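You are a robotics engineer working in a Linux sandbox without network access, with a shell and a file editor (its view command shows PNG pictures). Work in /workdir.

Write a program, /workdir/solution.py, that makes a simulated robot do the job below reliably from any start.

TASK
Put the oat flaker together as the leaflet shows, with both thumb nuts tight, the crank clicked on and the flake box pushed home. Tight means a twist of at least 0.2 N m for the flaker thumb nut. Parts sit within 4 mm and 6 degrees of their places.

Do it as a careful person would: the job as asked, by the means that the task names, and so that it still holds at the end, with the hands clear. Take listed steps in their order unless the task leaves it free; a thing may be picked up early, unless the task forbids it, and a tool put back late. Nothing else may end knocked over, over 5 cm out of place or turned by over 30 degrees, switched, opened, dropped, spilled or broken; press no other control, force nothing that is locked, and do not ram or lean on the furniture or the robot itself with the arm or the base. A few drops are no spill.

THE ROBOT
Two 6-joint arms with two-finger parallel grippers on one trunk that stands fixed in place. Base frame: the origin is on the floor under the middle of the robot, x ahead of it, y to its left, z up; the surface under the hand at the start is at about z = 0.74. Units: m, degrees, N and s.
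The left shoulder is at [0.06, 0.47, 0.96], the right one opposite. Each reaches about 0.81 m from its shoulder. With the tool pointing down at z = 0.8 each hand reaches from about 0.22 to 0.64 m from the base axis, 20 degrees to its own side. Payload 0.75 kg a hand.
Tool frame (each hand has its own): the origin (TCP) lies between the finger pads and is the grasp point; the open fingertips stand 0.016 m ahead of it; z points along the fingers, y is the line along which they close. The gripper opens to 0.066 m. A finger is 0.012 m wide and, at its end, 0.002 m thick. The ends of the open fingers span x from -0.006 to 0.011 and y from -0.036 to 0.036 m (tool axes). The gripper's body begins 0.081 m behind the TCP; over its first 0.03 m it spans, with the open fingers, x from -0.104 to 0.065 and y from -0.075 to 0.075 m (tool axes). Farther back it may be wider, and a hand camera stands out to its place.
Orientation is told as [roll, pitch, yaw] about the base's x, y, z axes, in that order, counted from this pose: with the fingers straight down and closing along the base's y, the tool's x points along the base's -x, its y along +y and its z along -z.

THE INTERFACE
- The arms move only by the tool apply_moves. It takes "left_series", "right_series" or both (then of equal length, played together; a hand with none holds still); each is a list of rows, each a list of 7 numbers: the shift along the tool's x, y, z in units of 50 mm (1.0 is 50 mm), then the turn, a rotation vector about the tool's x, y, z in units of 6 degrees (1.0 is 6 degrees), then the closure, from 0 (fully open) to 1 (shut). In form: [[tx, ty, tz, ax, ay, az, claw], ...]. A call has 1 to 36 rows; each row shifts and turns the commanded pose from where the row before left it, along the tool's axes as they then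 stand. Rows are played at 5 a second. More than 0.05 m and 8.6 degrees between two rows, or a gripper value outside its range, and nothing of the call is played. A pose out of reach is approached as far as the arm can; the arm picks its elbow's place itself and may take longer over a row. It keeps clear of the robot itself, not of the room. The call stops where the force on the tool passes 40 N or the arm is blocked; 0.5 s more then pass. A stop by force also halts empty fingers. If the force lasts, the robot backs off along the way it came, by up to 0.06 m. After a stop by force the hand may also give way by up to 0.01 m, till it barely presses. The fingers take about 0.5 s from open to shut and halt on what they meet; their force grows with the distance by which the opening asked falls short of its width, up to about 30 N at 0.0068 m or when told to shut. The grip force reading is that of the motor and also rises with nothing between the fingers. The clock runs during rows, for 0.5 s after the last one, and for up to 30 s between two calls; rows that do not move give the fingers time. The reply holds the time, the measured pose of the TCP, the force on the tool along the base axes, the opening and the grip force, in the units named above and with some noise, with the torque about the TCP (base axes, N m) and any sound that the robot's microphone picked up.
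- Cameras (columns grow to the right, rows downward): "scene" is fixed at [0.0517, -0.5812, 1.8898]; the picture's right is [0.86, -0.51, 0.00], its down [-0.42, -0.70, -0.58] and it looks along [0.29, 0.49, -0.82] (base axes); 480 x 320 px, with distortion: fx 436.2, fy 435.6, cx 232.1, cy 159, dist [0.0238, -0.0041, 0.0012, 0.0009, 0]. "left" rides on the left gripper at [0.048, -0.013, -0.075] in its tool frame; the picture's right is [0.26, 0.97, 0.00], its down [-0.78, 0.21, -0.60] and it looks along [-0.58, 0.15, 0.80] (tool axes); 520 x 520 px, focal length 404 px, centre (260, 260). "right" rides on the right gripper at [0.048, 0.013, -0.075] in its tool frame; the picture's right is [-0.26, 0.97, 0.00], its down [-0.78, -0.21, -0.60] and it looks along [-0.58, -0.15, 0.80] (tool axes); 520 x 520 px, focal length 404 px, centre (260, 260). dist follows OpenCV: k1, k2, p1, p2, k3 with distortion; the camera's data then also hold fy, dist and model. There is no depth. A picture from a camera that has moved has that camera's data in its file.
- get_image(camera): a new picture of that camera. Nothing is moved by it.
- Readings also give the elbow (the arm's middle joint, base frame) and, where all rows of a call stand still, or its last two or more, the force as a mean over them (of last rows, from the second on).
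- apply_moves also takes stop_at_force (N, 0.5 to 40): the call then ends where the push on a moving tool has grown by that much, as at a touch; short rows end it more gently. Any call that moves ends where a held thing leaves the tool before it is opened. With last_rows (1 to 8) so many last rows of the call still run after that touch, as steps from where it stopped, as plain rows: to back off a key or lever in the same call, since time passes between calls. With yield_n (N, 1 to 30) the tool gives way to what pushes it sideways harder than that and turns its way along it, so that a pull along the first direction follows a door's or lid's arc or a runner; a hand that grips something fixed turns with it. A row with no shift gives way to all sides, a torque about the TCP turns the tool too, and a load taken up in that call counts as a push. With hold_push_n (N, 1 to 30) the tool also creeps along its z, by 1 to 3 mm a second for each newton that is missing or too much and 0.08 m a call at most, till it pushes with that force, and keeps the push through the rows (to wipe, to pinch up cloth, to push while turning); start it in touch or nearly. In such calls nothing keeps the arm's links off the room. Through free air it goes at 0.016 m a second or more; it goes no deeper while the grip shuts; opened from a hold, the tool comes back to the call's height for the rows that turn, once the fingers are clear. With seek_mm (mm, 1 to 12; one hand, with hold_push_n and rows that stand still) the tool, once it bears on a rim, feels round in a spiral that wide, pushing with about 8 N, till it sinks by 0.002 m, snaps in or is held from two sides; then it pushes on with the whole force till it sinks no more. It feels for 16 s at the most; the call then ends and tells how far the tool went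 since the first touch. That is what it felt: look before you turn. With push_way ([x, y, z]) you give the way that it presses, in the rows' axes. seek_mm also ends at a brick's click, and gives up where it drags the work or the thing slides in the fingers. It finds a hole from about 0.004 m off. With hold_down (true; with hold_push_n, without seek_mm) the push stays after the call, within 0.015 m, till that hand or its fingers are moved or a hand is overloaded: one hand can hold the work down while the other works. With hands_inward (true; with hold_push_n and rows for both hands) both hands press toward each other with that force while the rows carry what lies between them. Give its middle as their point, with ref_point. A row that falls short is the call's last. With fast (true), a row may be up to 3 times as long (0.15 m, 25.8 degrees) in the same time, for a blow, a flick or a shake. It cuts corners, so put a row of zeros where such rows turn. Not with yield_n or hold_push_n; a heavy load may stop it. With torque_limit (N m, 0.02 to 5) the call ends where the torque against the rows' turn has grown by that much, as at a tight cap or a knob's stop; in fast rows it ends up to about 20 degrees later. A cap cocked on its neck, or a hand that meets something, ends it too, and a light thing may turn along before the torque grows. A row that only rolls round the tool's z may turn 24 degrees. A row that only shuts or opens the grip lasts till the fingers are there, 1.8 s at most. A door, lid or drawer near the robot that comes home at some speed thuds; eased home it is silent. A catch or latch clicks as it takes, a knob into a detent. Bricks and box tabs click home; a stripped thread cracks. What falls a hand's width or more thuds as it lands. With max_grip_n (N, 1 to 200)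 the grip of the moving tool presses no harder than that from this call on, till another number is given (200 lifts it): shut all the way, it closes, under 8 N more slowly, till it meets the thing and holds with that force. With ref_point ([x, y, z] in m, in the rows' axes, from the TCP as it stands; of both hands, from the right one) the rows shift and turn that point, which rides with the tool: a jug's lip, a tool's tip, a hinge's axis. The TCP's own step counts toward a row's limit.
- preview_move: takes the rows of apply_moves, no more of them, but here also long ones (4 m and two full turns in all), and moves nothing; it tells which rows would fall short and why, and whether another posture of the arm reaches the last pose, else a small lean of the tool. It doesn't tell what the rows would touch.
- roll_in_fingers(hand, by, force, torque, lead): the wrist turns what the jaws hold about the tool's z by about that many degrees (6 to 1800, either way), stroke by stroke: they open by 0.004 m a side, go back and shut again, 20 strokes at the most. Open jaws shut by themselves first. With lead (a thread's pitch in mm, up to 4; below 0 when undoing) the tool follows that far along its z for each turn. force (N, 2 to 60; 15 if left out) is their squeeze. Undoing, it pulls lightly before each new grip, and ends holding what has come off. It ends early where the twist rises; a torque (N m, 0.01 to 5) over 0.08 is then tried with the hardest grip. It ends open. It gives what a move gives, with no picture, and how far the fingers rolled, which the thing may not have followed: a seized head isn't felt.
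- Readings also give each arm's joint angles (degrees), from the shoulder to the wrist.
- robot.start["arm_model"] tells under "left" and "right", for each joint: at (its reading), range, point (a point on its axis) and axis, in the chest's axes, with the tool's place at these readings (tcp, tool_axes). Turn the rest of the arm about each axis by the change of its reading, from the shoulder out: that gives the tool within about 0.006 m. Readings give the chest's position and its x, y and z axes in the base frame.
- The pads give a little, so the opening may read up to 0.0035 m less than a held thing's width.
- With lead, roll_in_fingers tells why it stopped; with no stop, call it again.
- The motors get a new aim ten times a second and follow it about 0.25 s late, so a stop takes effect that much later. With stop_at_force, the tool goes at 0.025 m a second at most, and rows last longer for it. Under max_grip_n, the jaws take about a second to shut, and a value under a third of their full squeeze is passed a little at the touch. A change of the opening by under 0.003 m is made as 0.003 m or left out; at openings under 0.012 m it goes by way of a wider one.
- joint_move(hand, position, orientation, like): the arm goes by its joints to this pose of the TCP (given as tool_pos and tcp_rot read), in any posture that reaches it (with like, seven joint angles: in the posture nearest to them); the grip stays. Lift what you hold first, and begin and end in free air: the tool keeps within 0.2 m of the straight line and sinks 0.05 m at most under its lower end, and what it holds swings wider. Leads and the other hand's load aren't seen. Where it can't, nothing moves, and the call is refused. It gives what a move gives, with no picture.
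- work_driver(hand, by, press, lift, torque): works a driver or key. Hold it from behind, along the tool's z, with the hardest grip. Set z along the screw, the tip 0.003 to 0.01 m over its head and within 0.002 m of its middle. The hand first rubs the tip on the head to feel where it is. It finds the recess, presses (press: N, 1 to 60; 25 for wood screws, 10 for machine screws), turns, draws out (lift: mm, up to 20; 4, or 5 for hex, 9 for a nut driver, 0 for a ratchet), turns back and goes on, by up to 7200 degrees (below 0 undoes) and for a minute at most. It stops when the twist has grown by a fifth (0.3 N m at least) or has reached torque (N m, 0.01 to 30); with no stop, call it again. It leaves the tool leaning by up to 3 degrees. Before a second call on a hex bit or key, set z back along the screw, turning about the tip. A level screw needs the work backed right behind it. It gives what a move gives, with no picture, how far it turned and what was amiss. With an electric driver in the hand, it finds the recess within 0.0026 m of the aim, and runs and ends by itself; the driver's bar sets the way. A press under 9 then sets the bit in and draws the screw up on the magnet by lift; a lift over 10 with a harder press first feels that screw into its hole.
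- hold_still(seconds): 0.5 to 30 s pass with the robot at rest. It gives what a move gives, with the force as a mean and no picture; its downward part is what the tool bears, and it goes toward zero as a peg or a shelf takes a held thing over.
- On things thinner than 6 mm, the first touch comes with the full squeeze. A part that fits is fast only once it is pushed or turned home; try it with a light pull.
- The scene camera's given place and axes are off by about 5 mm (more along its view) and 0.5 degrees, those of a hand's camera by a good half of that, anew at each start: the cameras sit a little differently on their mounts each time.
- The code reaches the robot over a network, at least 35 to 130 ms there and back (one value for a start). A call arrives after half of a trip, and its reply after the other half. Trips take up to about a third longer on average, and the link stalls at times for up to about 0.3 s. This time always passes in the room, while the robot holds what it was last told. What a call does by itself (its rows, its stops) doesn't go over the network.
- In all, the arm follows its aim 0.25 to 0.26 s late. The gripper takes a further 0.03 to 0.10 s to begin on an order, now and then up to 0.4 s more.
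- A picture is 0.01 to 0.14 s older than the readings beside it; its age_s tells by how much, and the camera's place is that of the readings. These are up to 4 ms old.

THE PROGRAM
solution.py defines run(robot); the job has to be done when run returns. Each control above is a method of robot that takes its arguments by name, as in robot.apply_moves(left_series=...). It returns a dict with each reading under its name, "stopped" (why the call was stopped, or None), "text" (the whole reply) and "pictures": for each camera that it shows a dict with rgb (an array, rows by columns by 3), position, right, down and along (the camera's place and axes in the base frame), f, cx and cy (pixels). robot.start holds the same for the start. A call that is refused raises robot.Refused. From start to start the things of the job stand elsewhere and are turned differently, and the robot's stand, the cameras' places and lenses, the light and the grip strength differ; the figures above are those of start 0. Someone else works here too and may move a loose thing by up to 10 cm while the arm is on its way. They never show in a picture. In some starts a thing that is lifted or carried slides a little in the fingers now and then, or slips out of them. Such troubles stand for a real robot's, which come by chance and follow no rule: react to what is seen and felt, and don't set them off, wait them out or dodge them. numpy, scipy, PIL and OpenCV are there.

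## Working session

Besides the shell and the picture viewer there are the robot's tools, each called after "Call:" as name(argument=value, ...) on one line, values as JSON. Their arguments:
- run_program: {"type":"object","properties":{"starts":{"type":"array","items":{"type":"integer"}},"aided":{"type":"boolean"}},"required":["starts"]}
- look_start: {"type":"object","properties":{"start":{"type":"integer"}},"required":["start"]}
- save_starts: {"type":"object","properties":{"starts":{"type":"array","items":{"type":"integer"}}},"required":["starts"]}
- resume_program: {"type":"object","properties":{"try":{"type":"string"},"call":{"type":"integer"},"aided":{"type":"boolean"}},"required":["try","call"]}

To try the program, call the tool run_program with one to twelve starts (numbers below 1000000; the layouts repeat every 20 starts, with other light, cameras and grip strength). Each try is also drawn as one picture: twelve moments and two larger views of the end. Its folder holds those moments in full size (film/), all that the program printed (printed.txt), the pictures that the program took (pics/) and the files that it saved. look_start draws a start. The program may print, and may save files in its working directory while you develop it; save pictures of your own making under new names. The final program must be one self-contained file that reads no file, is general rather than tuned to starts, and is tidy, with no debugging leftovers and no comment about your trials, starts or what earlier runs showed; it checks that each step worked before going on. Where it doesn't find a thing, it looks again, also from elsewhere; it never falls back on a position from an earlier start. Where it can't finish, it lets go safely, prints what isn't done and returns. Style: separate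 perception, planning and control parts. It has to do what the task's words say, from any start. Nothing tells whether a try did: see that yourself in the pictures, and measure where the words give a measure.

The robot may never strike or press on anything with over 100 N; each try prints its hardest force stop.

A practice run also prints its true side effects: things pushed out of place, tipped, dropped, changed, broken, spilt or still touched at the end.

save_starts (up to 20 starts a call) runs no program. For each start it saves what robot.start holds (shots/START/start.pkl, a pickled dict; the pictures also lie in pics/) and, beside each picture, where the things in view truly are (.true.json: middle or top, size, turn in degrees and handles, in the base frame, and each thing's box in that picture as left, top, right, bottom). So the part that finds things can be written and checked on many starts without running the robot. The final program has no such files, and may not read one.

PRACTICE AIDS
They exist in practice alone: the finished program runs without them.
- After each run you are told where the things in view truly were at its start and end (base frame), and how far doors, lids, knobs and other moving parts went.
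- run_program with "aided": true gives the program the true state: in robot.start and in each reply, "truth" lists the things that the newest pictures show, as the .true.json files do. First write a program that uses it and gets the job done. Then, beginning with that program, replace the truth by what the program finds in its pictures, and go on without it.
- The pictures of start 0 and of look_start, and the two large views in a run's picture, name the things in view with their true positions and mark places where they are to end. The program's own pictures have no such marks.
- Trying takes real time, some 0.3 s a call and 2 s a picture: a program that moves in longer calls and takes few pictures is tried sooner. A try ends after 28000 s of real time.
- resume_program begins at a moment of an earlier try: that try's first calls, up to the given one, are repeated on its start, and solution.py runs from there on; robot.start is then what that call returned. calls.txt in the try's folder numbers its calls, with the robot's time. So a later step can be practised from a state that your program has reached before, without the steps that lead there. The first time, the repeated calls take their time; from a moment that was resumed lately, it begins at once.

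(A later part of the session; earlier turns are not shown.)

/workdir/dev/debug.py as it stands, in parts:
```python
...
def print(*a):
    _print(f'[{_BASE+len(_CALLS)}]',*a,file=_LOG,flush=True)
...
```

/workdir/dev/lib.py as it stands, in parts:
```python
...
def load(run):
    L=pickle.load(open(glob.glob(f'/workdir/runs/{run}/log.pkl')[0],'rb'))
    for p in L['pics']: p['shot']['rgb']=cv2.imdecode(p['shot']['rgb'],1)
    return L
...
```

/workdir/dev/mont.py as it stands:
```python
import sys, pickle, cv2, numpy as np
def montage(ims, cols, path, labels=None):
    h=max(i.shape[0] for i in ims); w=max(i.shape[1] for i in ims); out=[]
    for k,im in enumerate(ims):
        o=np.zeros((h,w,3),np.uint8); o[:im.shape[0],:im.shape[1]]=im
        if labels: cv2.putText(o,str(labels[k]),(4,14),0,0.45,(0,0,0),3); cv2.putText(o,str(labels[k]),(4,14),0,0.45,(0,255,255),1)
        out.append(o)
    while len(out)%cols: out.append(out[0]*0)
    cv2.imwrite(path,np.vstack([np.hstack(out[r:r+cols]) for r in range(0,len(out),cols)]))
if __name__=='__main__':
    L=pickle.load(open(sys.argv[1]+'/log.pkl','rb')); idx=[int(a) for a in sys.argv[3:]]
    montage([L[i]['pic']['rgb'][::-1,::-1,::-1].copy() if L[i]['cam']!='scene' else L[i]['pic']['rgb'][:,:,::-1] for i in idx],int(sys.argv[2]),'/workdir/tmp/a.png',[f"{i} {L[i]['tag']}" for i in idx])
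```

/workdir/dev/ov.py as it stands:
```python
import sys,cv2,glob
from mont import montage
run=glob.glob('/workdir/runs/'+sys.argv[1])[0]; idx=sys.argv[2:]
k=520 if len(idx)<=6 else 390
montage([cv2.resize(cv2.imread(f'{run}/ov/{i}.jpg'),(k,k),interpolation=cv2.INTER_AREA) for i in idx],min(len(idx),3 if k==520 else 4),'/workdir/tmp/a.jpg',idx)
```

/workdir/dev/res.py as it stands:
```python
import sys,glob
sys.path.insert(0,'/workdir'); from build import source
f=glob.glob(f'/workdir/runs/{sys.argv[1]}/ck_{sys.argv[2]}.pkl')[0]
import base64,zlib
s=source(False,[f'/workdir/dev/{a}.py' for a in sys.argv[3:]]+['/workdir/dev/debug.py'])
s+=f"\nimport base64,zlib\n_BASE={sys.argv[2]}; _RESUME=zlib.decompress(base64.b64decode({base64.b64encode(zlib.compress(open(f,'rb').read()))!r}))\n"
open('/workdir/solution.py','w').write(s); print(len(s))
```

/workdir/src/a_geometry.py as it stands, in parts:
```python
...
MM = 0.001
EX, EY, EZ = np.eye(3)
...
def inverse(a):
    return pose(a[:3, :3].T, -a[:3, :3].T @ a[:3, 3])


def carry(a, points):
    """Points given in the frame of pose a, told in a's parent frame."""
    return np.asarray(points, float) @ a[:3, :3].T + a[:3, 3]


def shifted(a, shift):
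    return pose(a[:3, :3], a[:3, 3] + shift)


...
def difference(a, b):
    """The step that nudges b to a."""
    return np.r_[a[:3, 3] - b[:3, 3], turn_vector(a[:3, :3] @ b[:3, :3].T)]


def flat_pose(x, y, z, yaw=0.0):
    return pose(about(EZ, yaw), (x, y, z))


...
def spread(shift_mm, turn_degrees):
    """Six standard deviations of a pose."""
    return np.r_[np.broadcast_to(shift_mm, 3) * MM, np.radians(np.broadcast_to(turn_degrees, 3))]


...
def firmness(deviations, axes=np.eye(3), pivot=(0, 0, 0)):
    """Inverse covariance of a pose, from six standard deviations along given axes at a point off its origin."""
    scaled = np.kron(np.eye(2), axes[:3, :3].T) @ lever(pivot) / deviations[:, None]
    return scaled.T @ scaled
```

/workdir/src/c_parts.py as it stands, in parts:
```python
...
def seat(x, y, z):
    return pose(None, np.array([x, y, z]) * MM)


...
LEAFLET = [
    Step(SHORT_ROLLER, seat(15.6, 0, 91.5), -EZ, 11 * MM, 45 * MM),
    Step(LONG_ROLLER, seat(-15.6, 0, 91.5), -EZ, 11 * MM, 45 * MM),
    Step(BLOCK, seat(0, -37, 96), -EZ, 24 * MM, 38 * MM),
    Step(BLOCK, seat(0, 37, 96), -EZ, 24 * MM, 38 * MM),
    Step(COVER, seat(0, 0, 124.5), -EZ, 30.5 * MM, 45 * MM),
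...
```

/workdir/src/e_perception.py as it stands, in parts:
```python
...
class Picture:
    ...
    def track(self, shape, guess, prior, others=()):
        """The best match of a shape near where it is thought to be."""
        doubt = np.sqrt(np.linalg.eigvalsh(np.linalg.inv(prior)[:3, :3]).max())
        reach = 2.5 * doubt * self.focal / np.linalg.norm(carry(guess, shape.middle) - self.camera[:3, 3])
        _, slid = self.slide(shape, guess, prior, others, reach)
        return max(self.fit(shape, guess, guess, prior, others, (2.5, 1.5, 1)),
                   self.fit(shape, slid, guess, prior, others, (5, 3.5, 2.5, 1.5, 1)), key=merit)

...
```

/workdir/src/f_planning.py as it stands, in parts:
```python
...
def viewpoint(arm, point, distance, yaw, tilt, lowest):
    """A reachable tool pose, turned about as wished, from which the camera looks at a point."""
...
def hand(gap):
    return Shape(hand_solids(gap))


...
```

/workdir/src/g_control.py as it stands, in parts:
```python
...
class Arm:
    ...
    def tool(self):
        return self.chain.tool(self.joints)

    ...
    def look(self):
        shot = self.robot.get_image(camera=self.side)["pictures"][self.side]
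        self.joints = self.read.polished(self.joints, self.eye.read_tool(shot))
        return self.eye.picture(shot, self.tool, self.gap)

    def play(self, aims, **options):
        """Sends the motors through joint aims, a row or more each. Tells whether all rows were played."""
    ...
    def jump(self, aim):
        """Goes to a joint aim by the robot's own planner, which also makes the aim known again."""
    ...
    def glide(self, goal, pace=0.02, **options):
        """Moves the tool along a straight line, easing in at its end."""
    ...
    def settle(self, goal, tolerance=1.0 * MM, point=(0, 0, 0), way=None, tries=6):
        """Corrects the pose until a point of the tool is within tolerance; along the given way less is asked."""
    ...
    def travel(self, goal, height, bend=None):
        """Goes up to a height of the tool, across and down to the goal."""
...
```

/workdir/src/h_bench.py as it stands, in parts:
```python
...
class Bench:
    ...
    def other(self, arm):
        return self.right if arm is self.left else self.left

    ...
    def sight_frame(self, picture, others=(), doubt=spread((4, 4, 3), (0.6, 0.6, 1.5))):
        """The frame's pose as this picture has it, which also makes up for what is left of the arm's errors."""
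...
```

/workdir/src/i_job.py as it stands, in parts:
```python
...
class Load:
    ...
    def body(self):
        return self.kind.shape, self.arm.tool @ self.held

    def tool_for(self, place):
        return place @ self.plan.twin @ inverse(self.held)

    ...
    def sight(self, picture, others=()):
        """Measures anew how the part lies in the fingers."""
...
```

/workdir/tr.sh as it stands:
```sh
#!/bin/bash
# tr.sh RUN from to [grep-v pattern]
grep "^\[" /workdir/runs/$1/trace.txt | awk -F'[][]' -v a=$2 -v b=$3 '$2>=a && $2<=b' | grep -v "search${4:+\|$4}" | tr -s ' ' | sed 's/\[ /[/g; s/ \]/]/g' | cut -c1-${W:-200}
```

View /workdir/tmp/a.jpg

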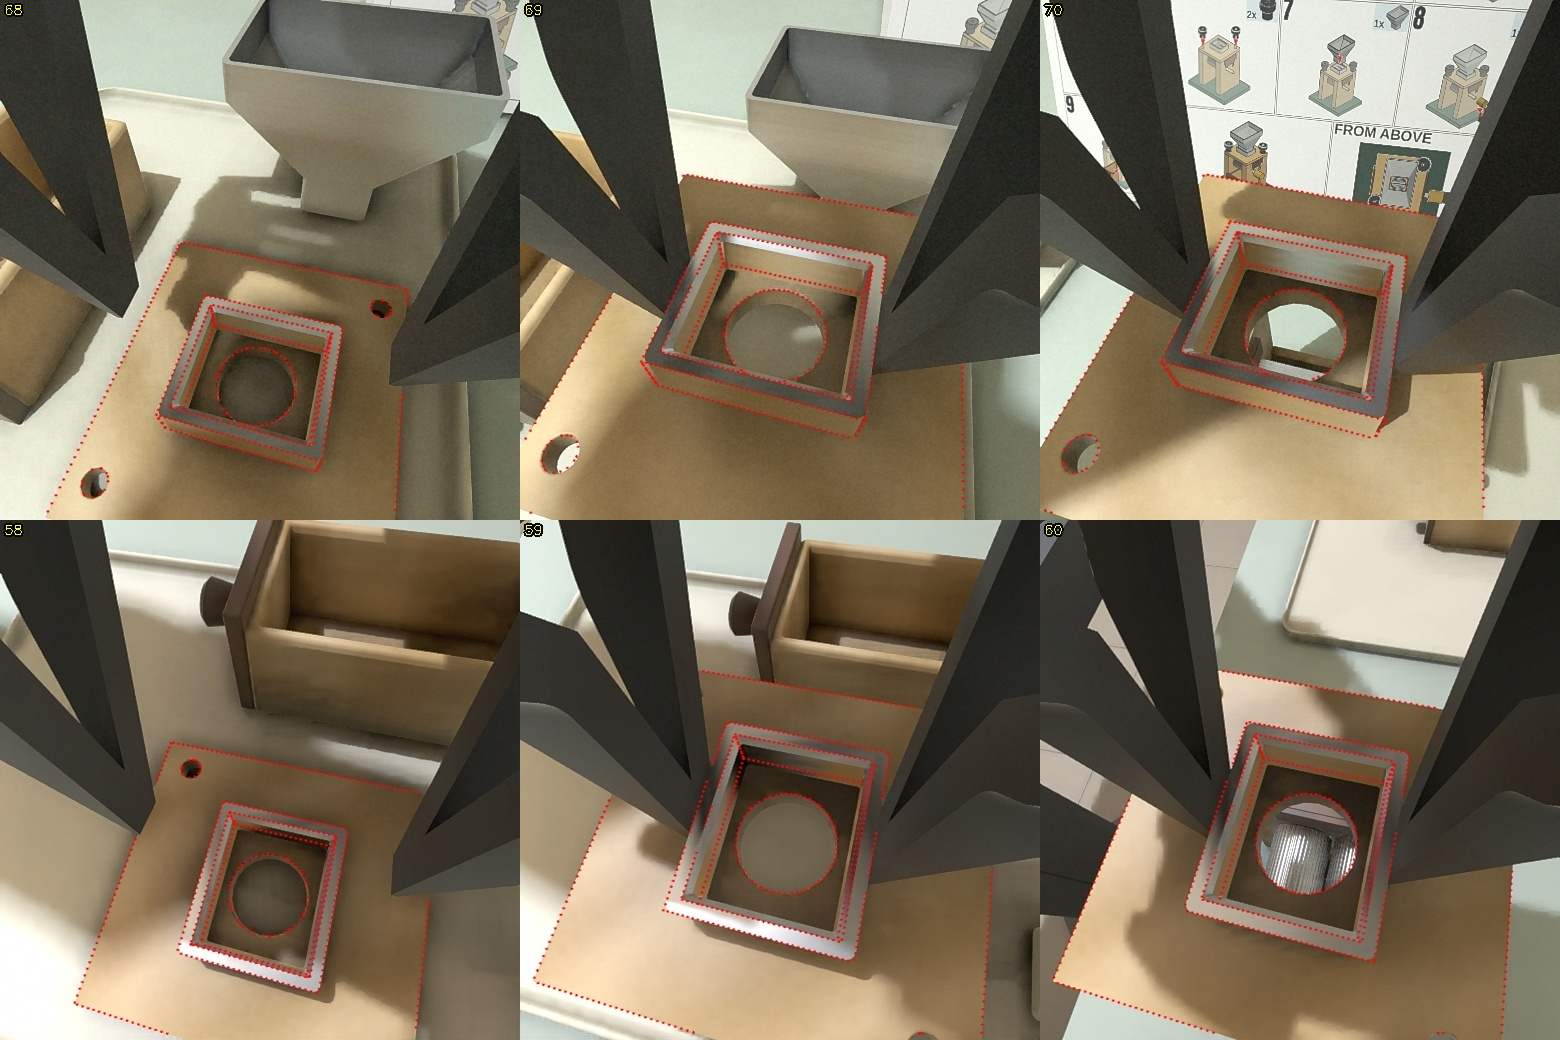

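```bash
cd /workdir && cat > dev/ex8.py <<'EOF'
def experiment(job,load):
    bench,arm,step=job.bench,load.arm,LEAFLET[4]
    frame=bench.frame
    def at(d,off=(0,0,0)): return load.tool_for(frame @ flat_pose(off[0]*MM,off[1]*MM,0,off[2]) @ shifted(step.seat, -step.way * d))
    arm.travel(at(.05,(-75,0,0)), bench.safe_height + .01)
    picture = arm.look(); load.sight(picture)
    try: frame = bench.sight_frame(picture, [load.body])
    except Trouble: pass
    arm.glide(at(.04))
    wit=bench.other(arm)
    def witness(pic):
        f=pic.track(bench.flaker,bench.frame,firmness(spread(4,1)),[load.body,(hand(round(arm.gap,3)),arm.tool)]).place
        c=pic.track(load.kind.shape,f@inverse(frame)@load.body[1],firmness(spread(2,1)),[(bench.flaker,f),(hand(round(arm.gap,3)),arm.tool)]).place
        print('  WIT',difference(inverse(f)@c,step.seat@load.plan.twin)/spread(1,1),'own',difference(inverse(frame)@load.body[1],step.seat@load.plan.twin)/spread(1,1),arm.force)
    wit.travel(viewpoint(wit,carry(frame,(0,0,.125)),.27,60,25,.88),bench.safe_height); witness(wit.look())
    for off in ((0,0,0),(2,0,0),(0,-2.5,0),(-2,2,0),(1,1,1.5)):
        goal=at(step.entry+4*MM,off); print('OFFSET',off)
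        arm.glide(at(step.entry+15*MM,off),.005); arm.glide(goal,.004); arm.settle(goal,.7*MM,load.held[:3,3],-EZ,tries=3); witness(wit.look())
        t=arm.reply['t']
        arm.play([arm.aim]*5,hold_push_n=4,seek_mm=5,push_way=(arm.tool[:3,:3].T@-EZ).tolist())
        print('  took',arm.reply['t']-t); load.sight(arm.look()); witness(wit.look())
        arm.play([arm.aim]*2); print('  after zero rows',difference(inverse(frame)@load.body[1],step.seat@load.plan.twin)/spread(1,1),arm.force)
        arm.jump(arm.joints-arm.lags.mean(0))
        arm.glide(shifted(arm.tool,EZ*(at(step.entry+12*MM)[2,3]-arm.tool[2,3])),.004,free=False); load.sight(arm.look())
EOF
python dev/res.py 018_start15 239 ex8
```

```text
129243
```

Call:
resume_program(try="018_start15", call=239, aided=true)

```text
start 15: the program ran to its end; ended at 493 s after 69 calls; force stops 0; side effects: flaker plate is still touched; picture: runs/020_start15/film.png
truly, at the start (base frame, m): short-axle roller middle [0.551, -0.14, 0.759], turned -147.0 degrees; long-axle roller middle [0.484, -0.144, 0.759], turned 147.0 degrees; bearing block middle [0.339, 0.341, 0.758], turned -90.0 degrees; bearing block middle [0.338, 0.406, 0.758], turned -90.0 degrees; flaker cover middle [0.433, 0.363, 0.755], turned -90.0 degrees; hopper middle [0.538, 0.352, 0.78], turned 0.0 degrees; flake box middle [0.446, 0.461, 0.77], turned -90.0 degrees; flaker thumb nut middle [0.373, -0.2, 0.757], turned -100.0 degrees; flaker thumb nut middle [0.319, -0.191, 0.757], turned -100.0 degrees; crank middle [0.378, -0.127, 0.755], turned 170.0 degrees; oat flaker frame middle [0.475, 0.13, 0.817], turned -90.0 degrees; flaker parts tray middle [0.438, 0.401, 0.745], turned -90.0 degrees; flaker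 fittings tray middle [0.437, -0.151, 0.745], turned -100.0 degrees; flaker leaflet middle [0.731, 0.148, 0.873], turned -86.0 degrees
truly, at the end (base frame, m): short-axle roller middle [0.449, 0.06, 0.832], turned -180.0 degrees; long-axle roller middle [0.418, 0.046, 0.832], turned 0.0 degrees; bearing block middle [0.434, 0.023, 0.851], turned 90.0 degrees; bearing block middle [0.434, 0.097, 0.851], turned -90.0 degrees; flaker cover middle [0.432, 0.063, 0.916], turned -88.0 degrees; hopper middle [0.538, 0.352, 0.78], turned 0.0 degrees; flake box middle [0.446, 0.461, 0.77], turned -90.0 degrees; flaker thumb nut middle [0.373, -0.2, 0.757], turned -100.0 degrees; flaker thumb nut middle [0.318, -0.191, 0.757], turned -100.0 degrees; crank middle [0.378, -0.127, 0.755], turned 170.0 degrees; oat flaker frame middle [0.434, 0.06, 0.817], turned -90.0 degrees; flaker fittings tray middle [0.438, -0.151, 0.745], turned -100.0 degrees; flaker leaflet middle [0.731, 0.148, 0.873], turned -86.0 degrees; flaker parts tray middle [0.438, 0.401, 0.745], turned -90.0 degrees
real 219s cpu 8s pics 22
```

```bash
cd /workdir && W=420 ./tr.sh 020_start15 0 999 "track" ; ./tr.sh 020_start15 0 250 | grep track; cd dev; python ov.py 020_start15 0 1 4
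```

```text
[240] resume drift [0.26 0.01 0.9 -0.01 -0.19 0.01] 0.0454
[240] resume drift [-2.41 -0.31 1.23 0.09 -0.2 -0.4] 0.0659
[244] held [-0.65 -0.04 -0.11 0.06 0.11 -0.12] gap 0.0454
[248] WIT [1.4 0.86 38.44 0.01 0.21 0.05] own [0.27 0.78 37.76 0.29 0.29 -0.06] [-4.2 5.5 -1.6]
[248] OFFSET (0, 0, 0)
[254] WIT [1.67 0.62 33.82 -0.11 0.16 0.02] own [0.92 0.34 33.43 0.19 0.19 -0.06] [4.2 -4.4 -0.5]
[255] >> apply_moves the left tool went since the first touch: [-0.0015, -0.0006, -0.0301] / stopped in row 5 (left hand): it sank and bears again, or is held from two sides; the commanded pose is now the measured one
[255] took 8.300000000000011
[256] held [-0.46 0.09 -0.5 -0.27 1.02 0.07] gap 0.0454
[257] WIT [0.96 -0.78 0.08 -0.08 0.19 -0.05] own [0.38 -0.92 -0.65 0.3 0.02 -0.2] [0.2 -0.9 5.5]
[258] after zero rows [0.23 -0.8 -0.83 0.19 0.05 -0.26] [1.3 -1.4 3.9]
[261] held [-0.42 0.08 -0.55 -0.31 1.02 -0.02] gap 0.0454
[261] OFFSET (2, 0, 0)
[266] WIT [2.57 -0. 33.44 -0.08 0.25 -0.02] own [1.77 -0.22 32.96 0.22 0.17 -0.05] [1.8 -2.8 -1.2]
[267] >> apply_moves the left tool went since the first touch: [-0.0032, 0.0013, -0.0305] / stopped in row 5 (left hand): it sank and bears again, or is held from two sides; the commanded pose is now the measured one
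[267] took 10.899999999999977
[268] held [-0.07 0.16 -1.14 -0.59 2.27 -0.] gap 0.0454
[269] WIT [1.16 -0.95 -0.02 -0.4 0.2 -0.1] own [0.73 -0.93 -0.9 -0.04 0.03 -0.26] [1.3 -1.7 0.7]
[270] after zero rows [0.59 -0.75 -0.97 -0.02 0.07 -0.3] [0.8 -0.9 1.2]
[273] held [-0.05 0.15 -1.18 -0.64 2.27 -0.07] gap 0.0454
[273] OFFSET (0, -2.5, 0)
[278] WIT [0.38 -2.14 33.46 -0.35 0.02 0.37] own [-0.36 -2.16 32.97 -0.05 0.06 0.28] [-0.7 1.3 -2.3]
[279] >> apply_moves the left tool went since the first touch: [0.003, 0.0064, -0.0013]
[279] took 18.19999999999999
[280] held [0.55 0.1 -2.12 -0.41 5.49 0.01] gap 0.0454
[281] WIT [4.76 1.69 29.54 -2.2 1.86 -0.74] own [4.29 1.31 28.76 -1.96 1.85 -0.9] [-0.6 1.3 9.5]
[282] after zero rows [4.19 1.42 28.57 -1.96 1.86 -0.87] [0.1 1. 10.4]
[285] held [0.59 0.09 -2.15 -0.35 5.54 0.03] gap 0.0454
[285] OFFSET (-2, 2, 0)
[291] WIT [-1.18 2.29 30.68 -0.05 -0.04 0.08] own [-2.03 2.25 30.14 0.07 -0.02 -0.04] [-1.3 0.9 -0.2]
[292] >> apply_moves the left tool went since the first touch: [-0.0012, 0.0007, -0.0008]
[292] took 19.80000000000001
[293] held [0.71 -0.08 -3.09 0.27 5.77 0.12] gap 0.0454
[294] WIT [-0.17 -0.05 -0.19 -0.5 0.22 -0.33] own [-0.81 -0.01 -0.57 -0.19 -0.01 -0.43] [-0.5 0.1 2.5]
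[295] after zero rows [-0.97 -0.1 -0.59 -0.22 0.01 -0.46] [-0.2 0.2 6.1]
[298] held [0.66 -0.04 -2.99 0.17 5.71 0.04] gap 0.0454
[298] OFFSET (1, 1, 1.5)
[301] WIT [2.25 1.74 34.44 0.03 -0.14 1.67] own [1.46 1.3 34.2 0.23 -0.08 1.69] [5.3 -6.1 -0.8]
[302] >> apply_moves the left tool went since the first touch: [-0.0039, 0.0022, -0.0073] / stopped in row 5 (left hand): it sank and bears again, or is held from two sides; the commanded pose is now the measured one
[302] took 7.800000000000011
[303] held [-1.22 -0.25 -3.2 0.93 -1.41 0.17] gap 0.0454
[304] WIT [0.99 2.27 22.55 -2.42 -8.91 1.86] own [0.73 2.27 22.16 -2.16 -8.97 1.79] [-1.2 3.1 -1.4]
[305] after zero rows [0.53 2.33 22.16 -2.12 -8.88 1.8] [-1.8 2.5 -1.4]
[308] held [-1.24 -0.24 -3.17 0.92 -1.42 0.14] gap 0.0454
[244] pic0 track cover q0.60 s338 at [356. 59.7 914.5] -0.1 [0. -0. -0. -0. 0. 0.]
[244] pic0 track flaker q0.67 s44 at [430.9 59.9 740.7] 0.5 [0.2 -0.1 0.4 -0. 0. 0.3]
[248] pic1 track flaker q0.60 s371 at [429.7 60.1 740.] 0.4 [-1.2 0.2 -0.3 0.3 0.2 -0.1]
[248] pic1 track cover q0.62 s139 at [431.6 60.2 902.9] 0.5 [1.1 0.1 0.7 -0.3 -0.1 0.1]
```

View /workdir/tmp/a.jpg

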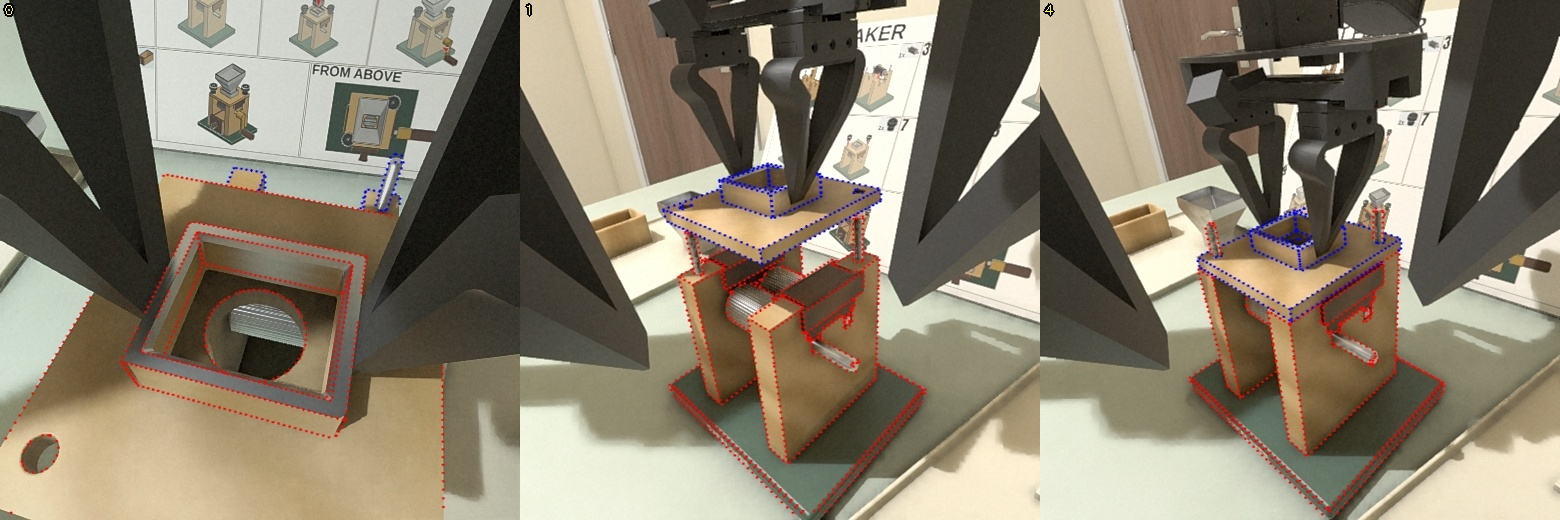

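```bash
cd /workdir && wc -l src/*.py && ls . dev runs
```

```text
   18 src/0_header.py
   94 src/a_geometry.py
  125 src/b_shapes.py
  143 src/c_parts.py
   93 src/d_chain.py
  336 src/e_perception.py
  138 src/f_planning.py
  164 src/g_control.py
  157 src/h_bench.py
  149 src/i_job.py
 1417 total
.:
build.py
dev
pics
runs
shots
solution.py
src
start0
tmp
tr.sh

dev:
base0.py
debug.py
ed.py
ex1.py
ex2.py
ex3.py
ex4.py
ex5.py
ex6.py
ex7.py
ex8.py
lib.py
m1.py
m2.py
m3.py
m4.py
m5.py
m6.py
m7.py
m8.py
mont.py
ov.py
pm.py
res.py
t1.py
t2.py
t3.py
t4.py
t5.py
v1.py
x1.py
z1.py

runs:
002_start7
003_start15
004_start15
005_start15
006_start15
007_start14
008_start15
008_start17
008_start9
009_start15
009_start9
010_start15
011_start15
011_start17
011_start9
012_start15
012_start17
012_start9
013_start17
013_start9
014_start15
014_start9
015_start9
016_start9
017_start9
018_start15
018_start2
018_start9
019_start9
020_start15
```

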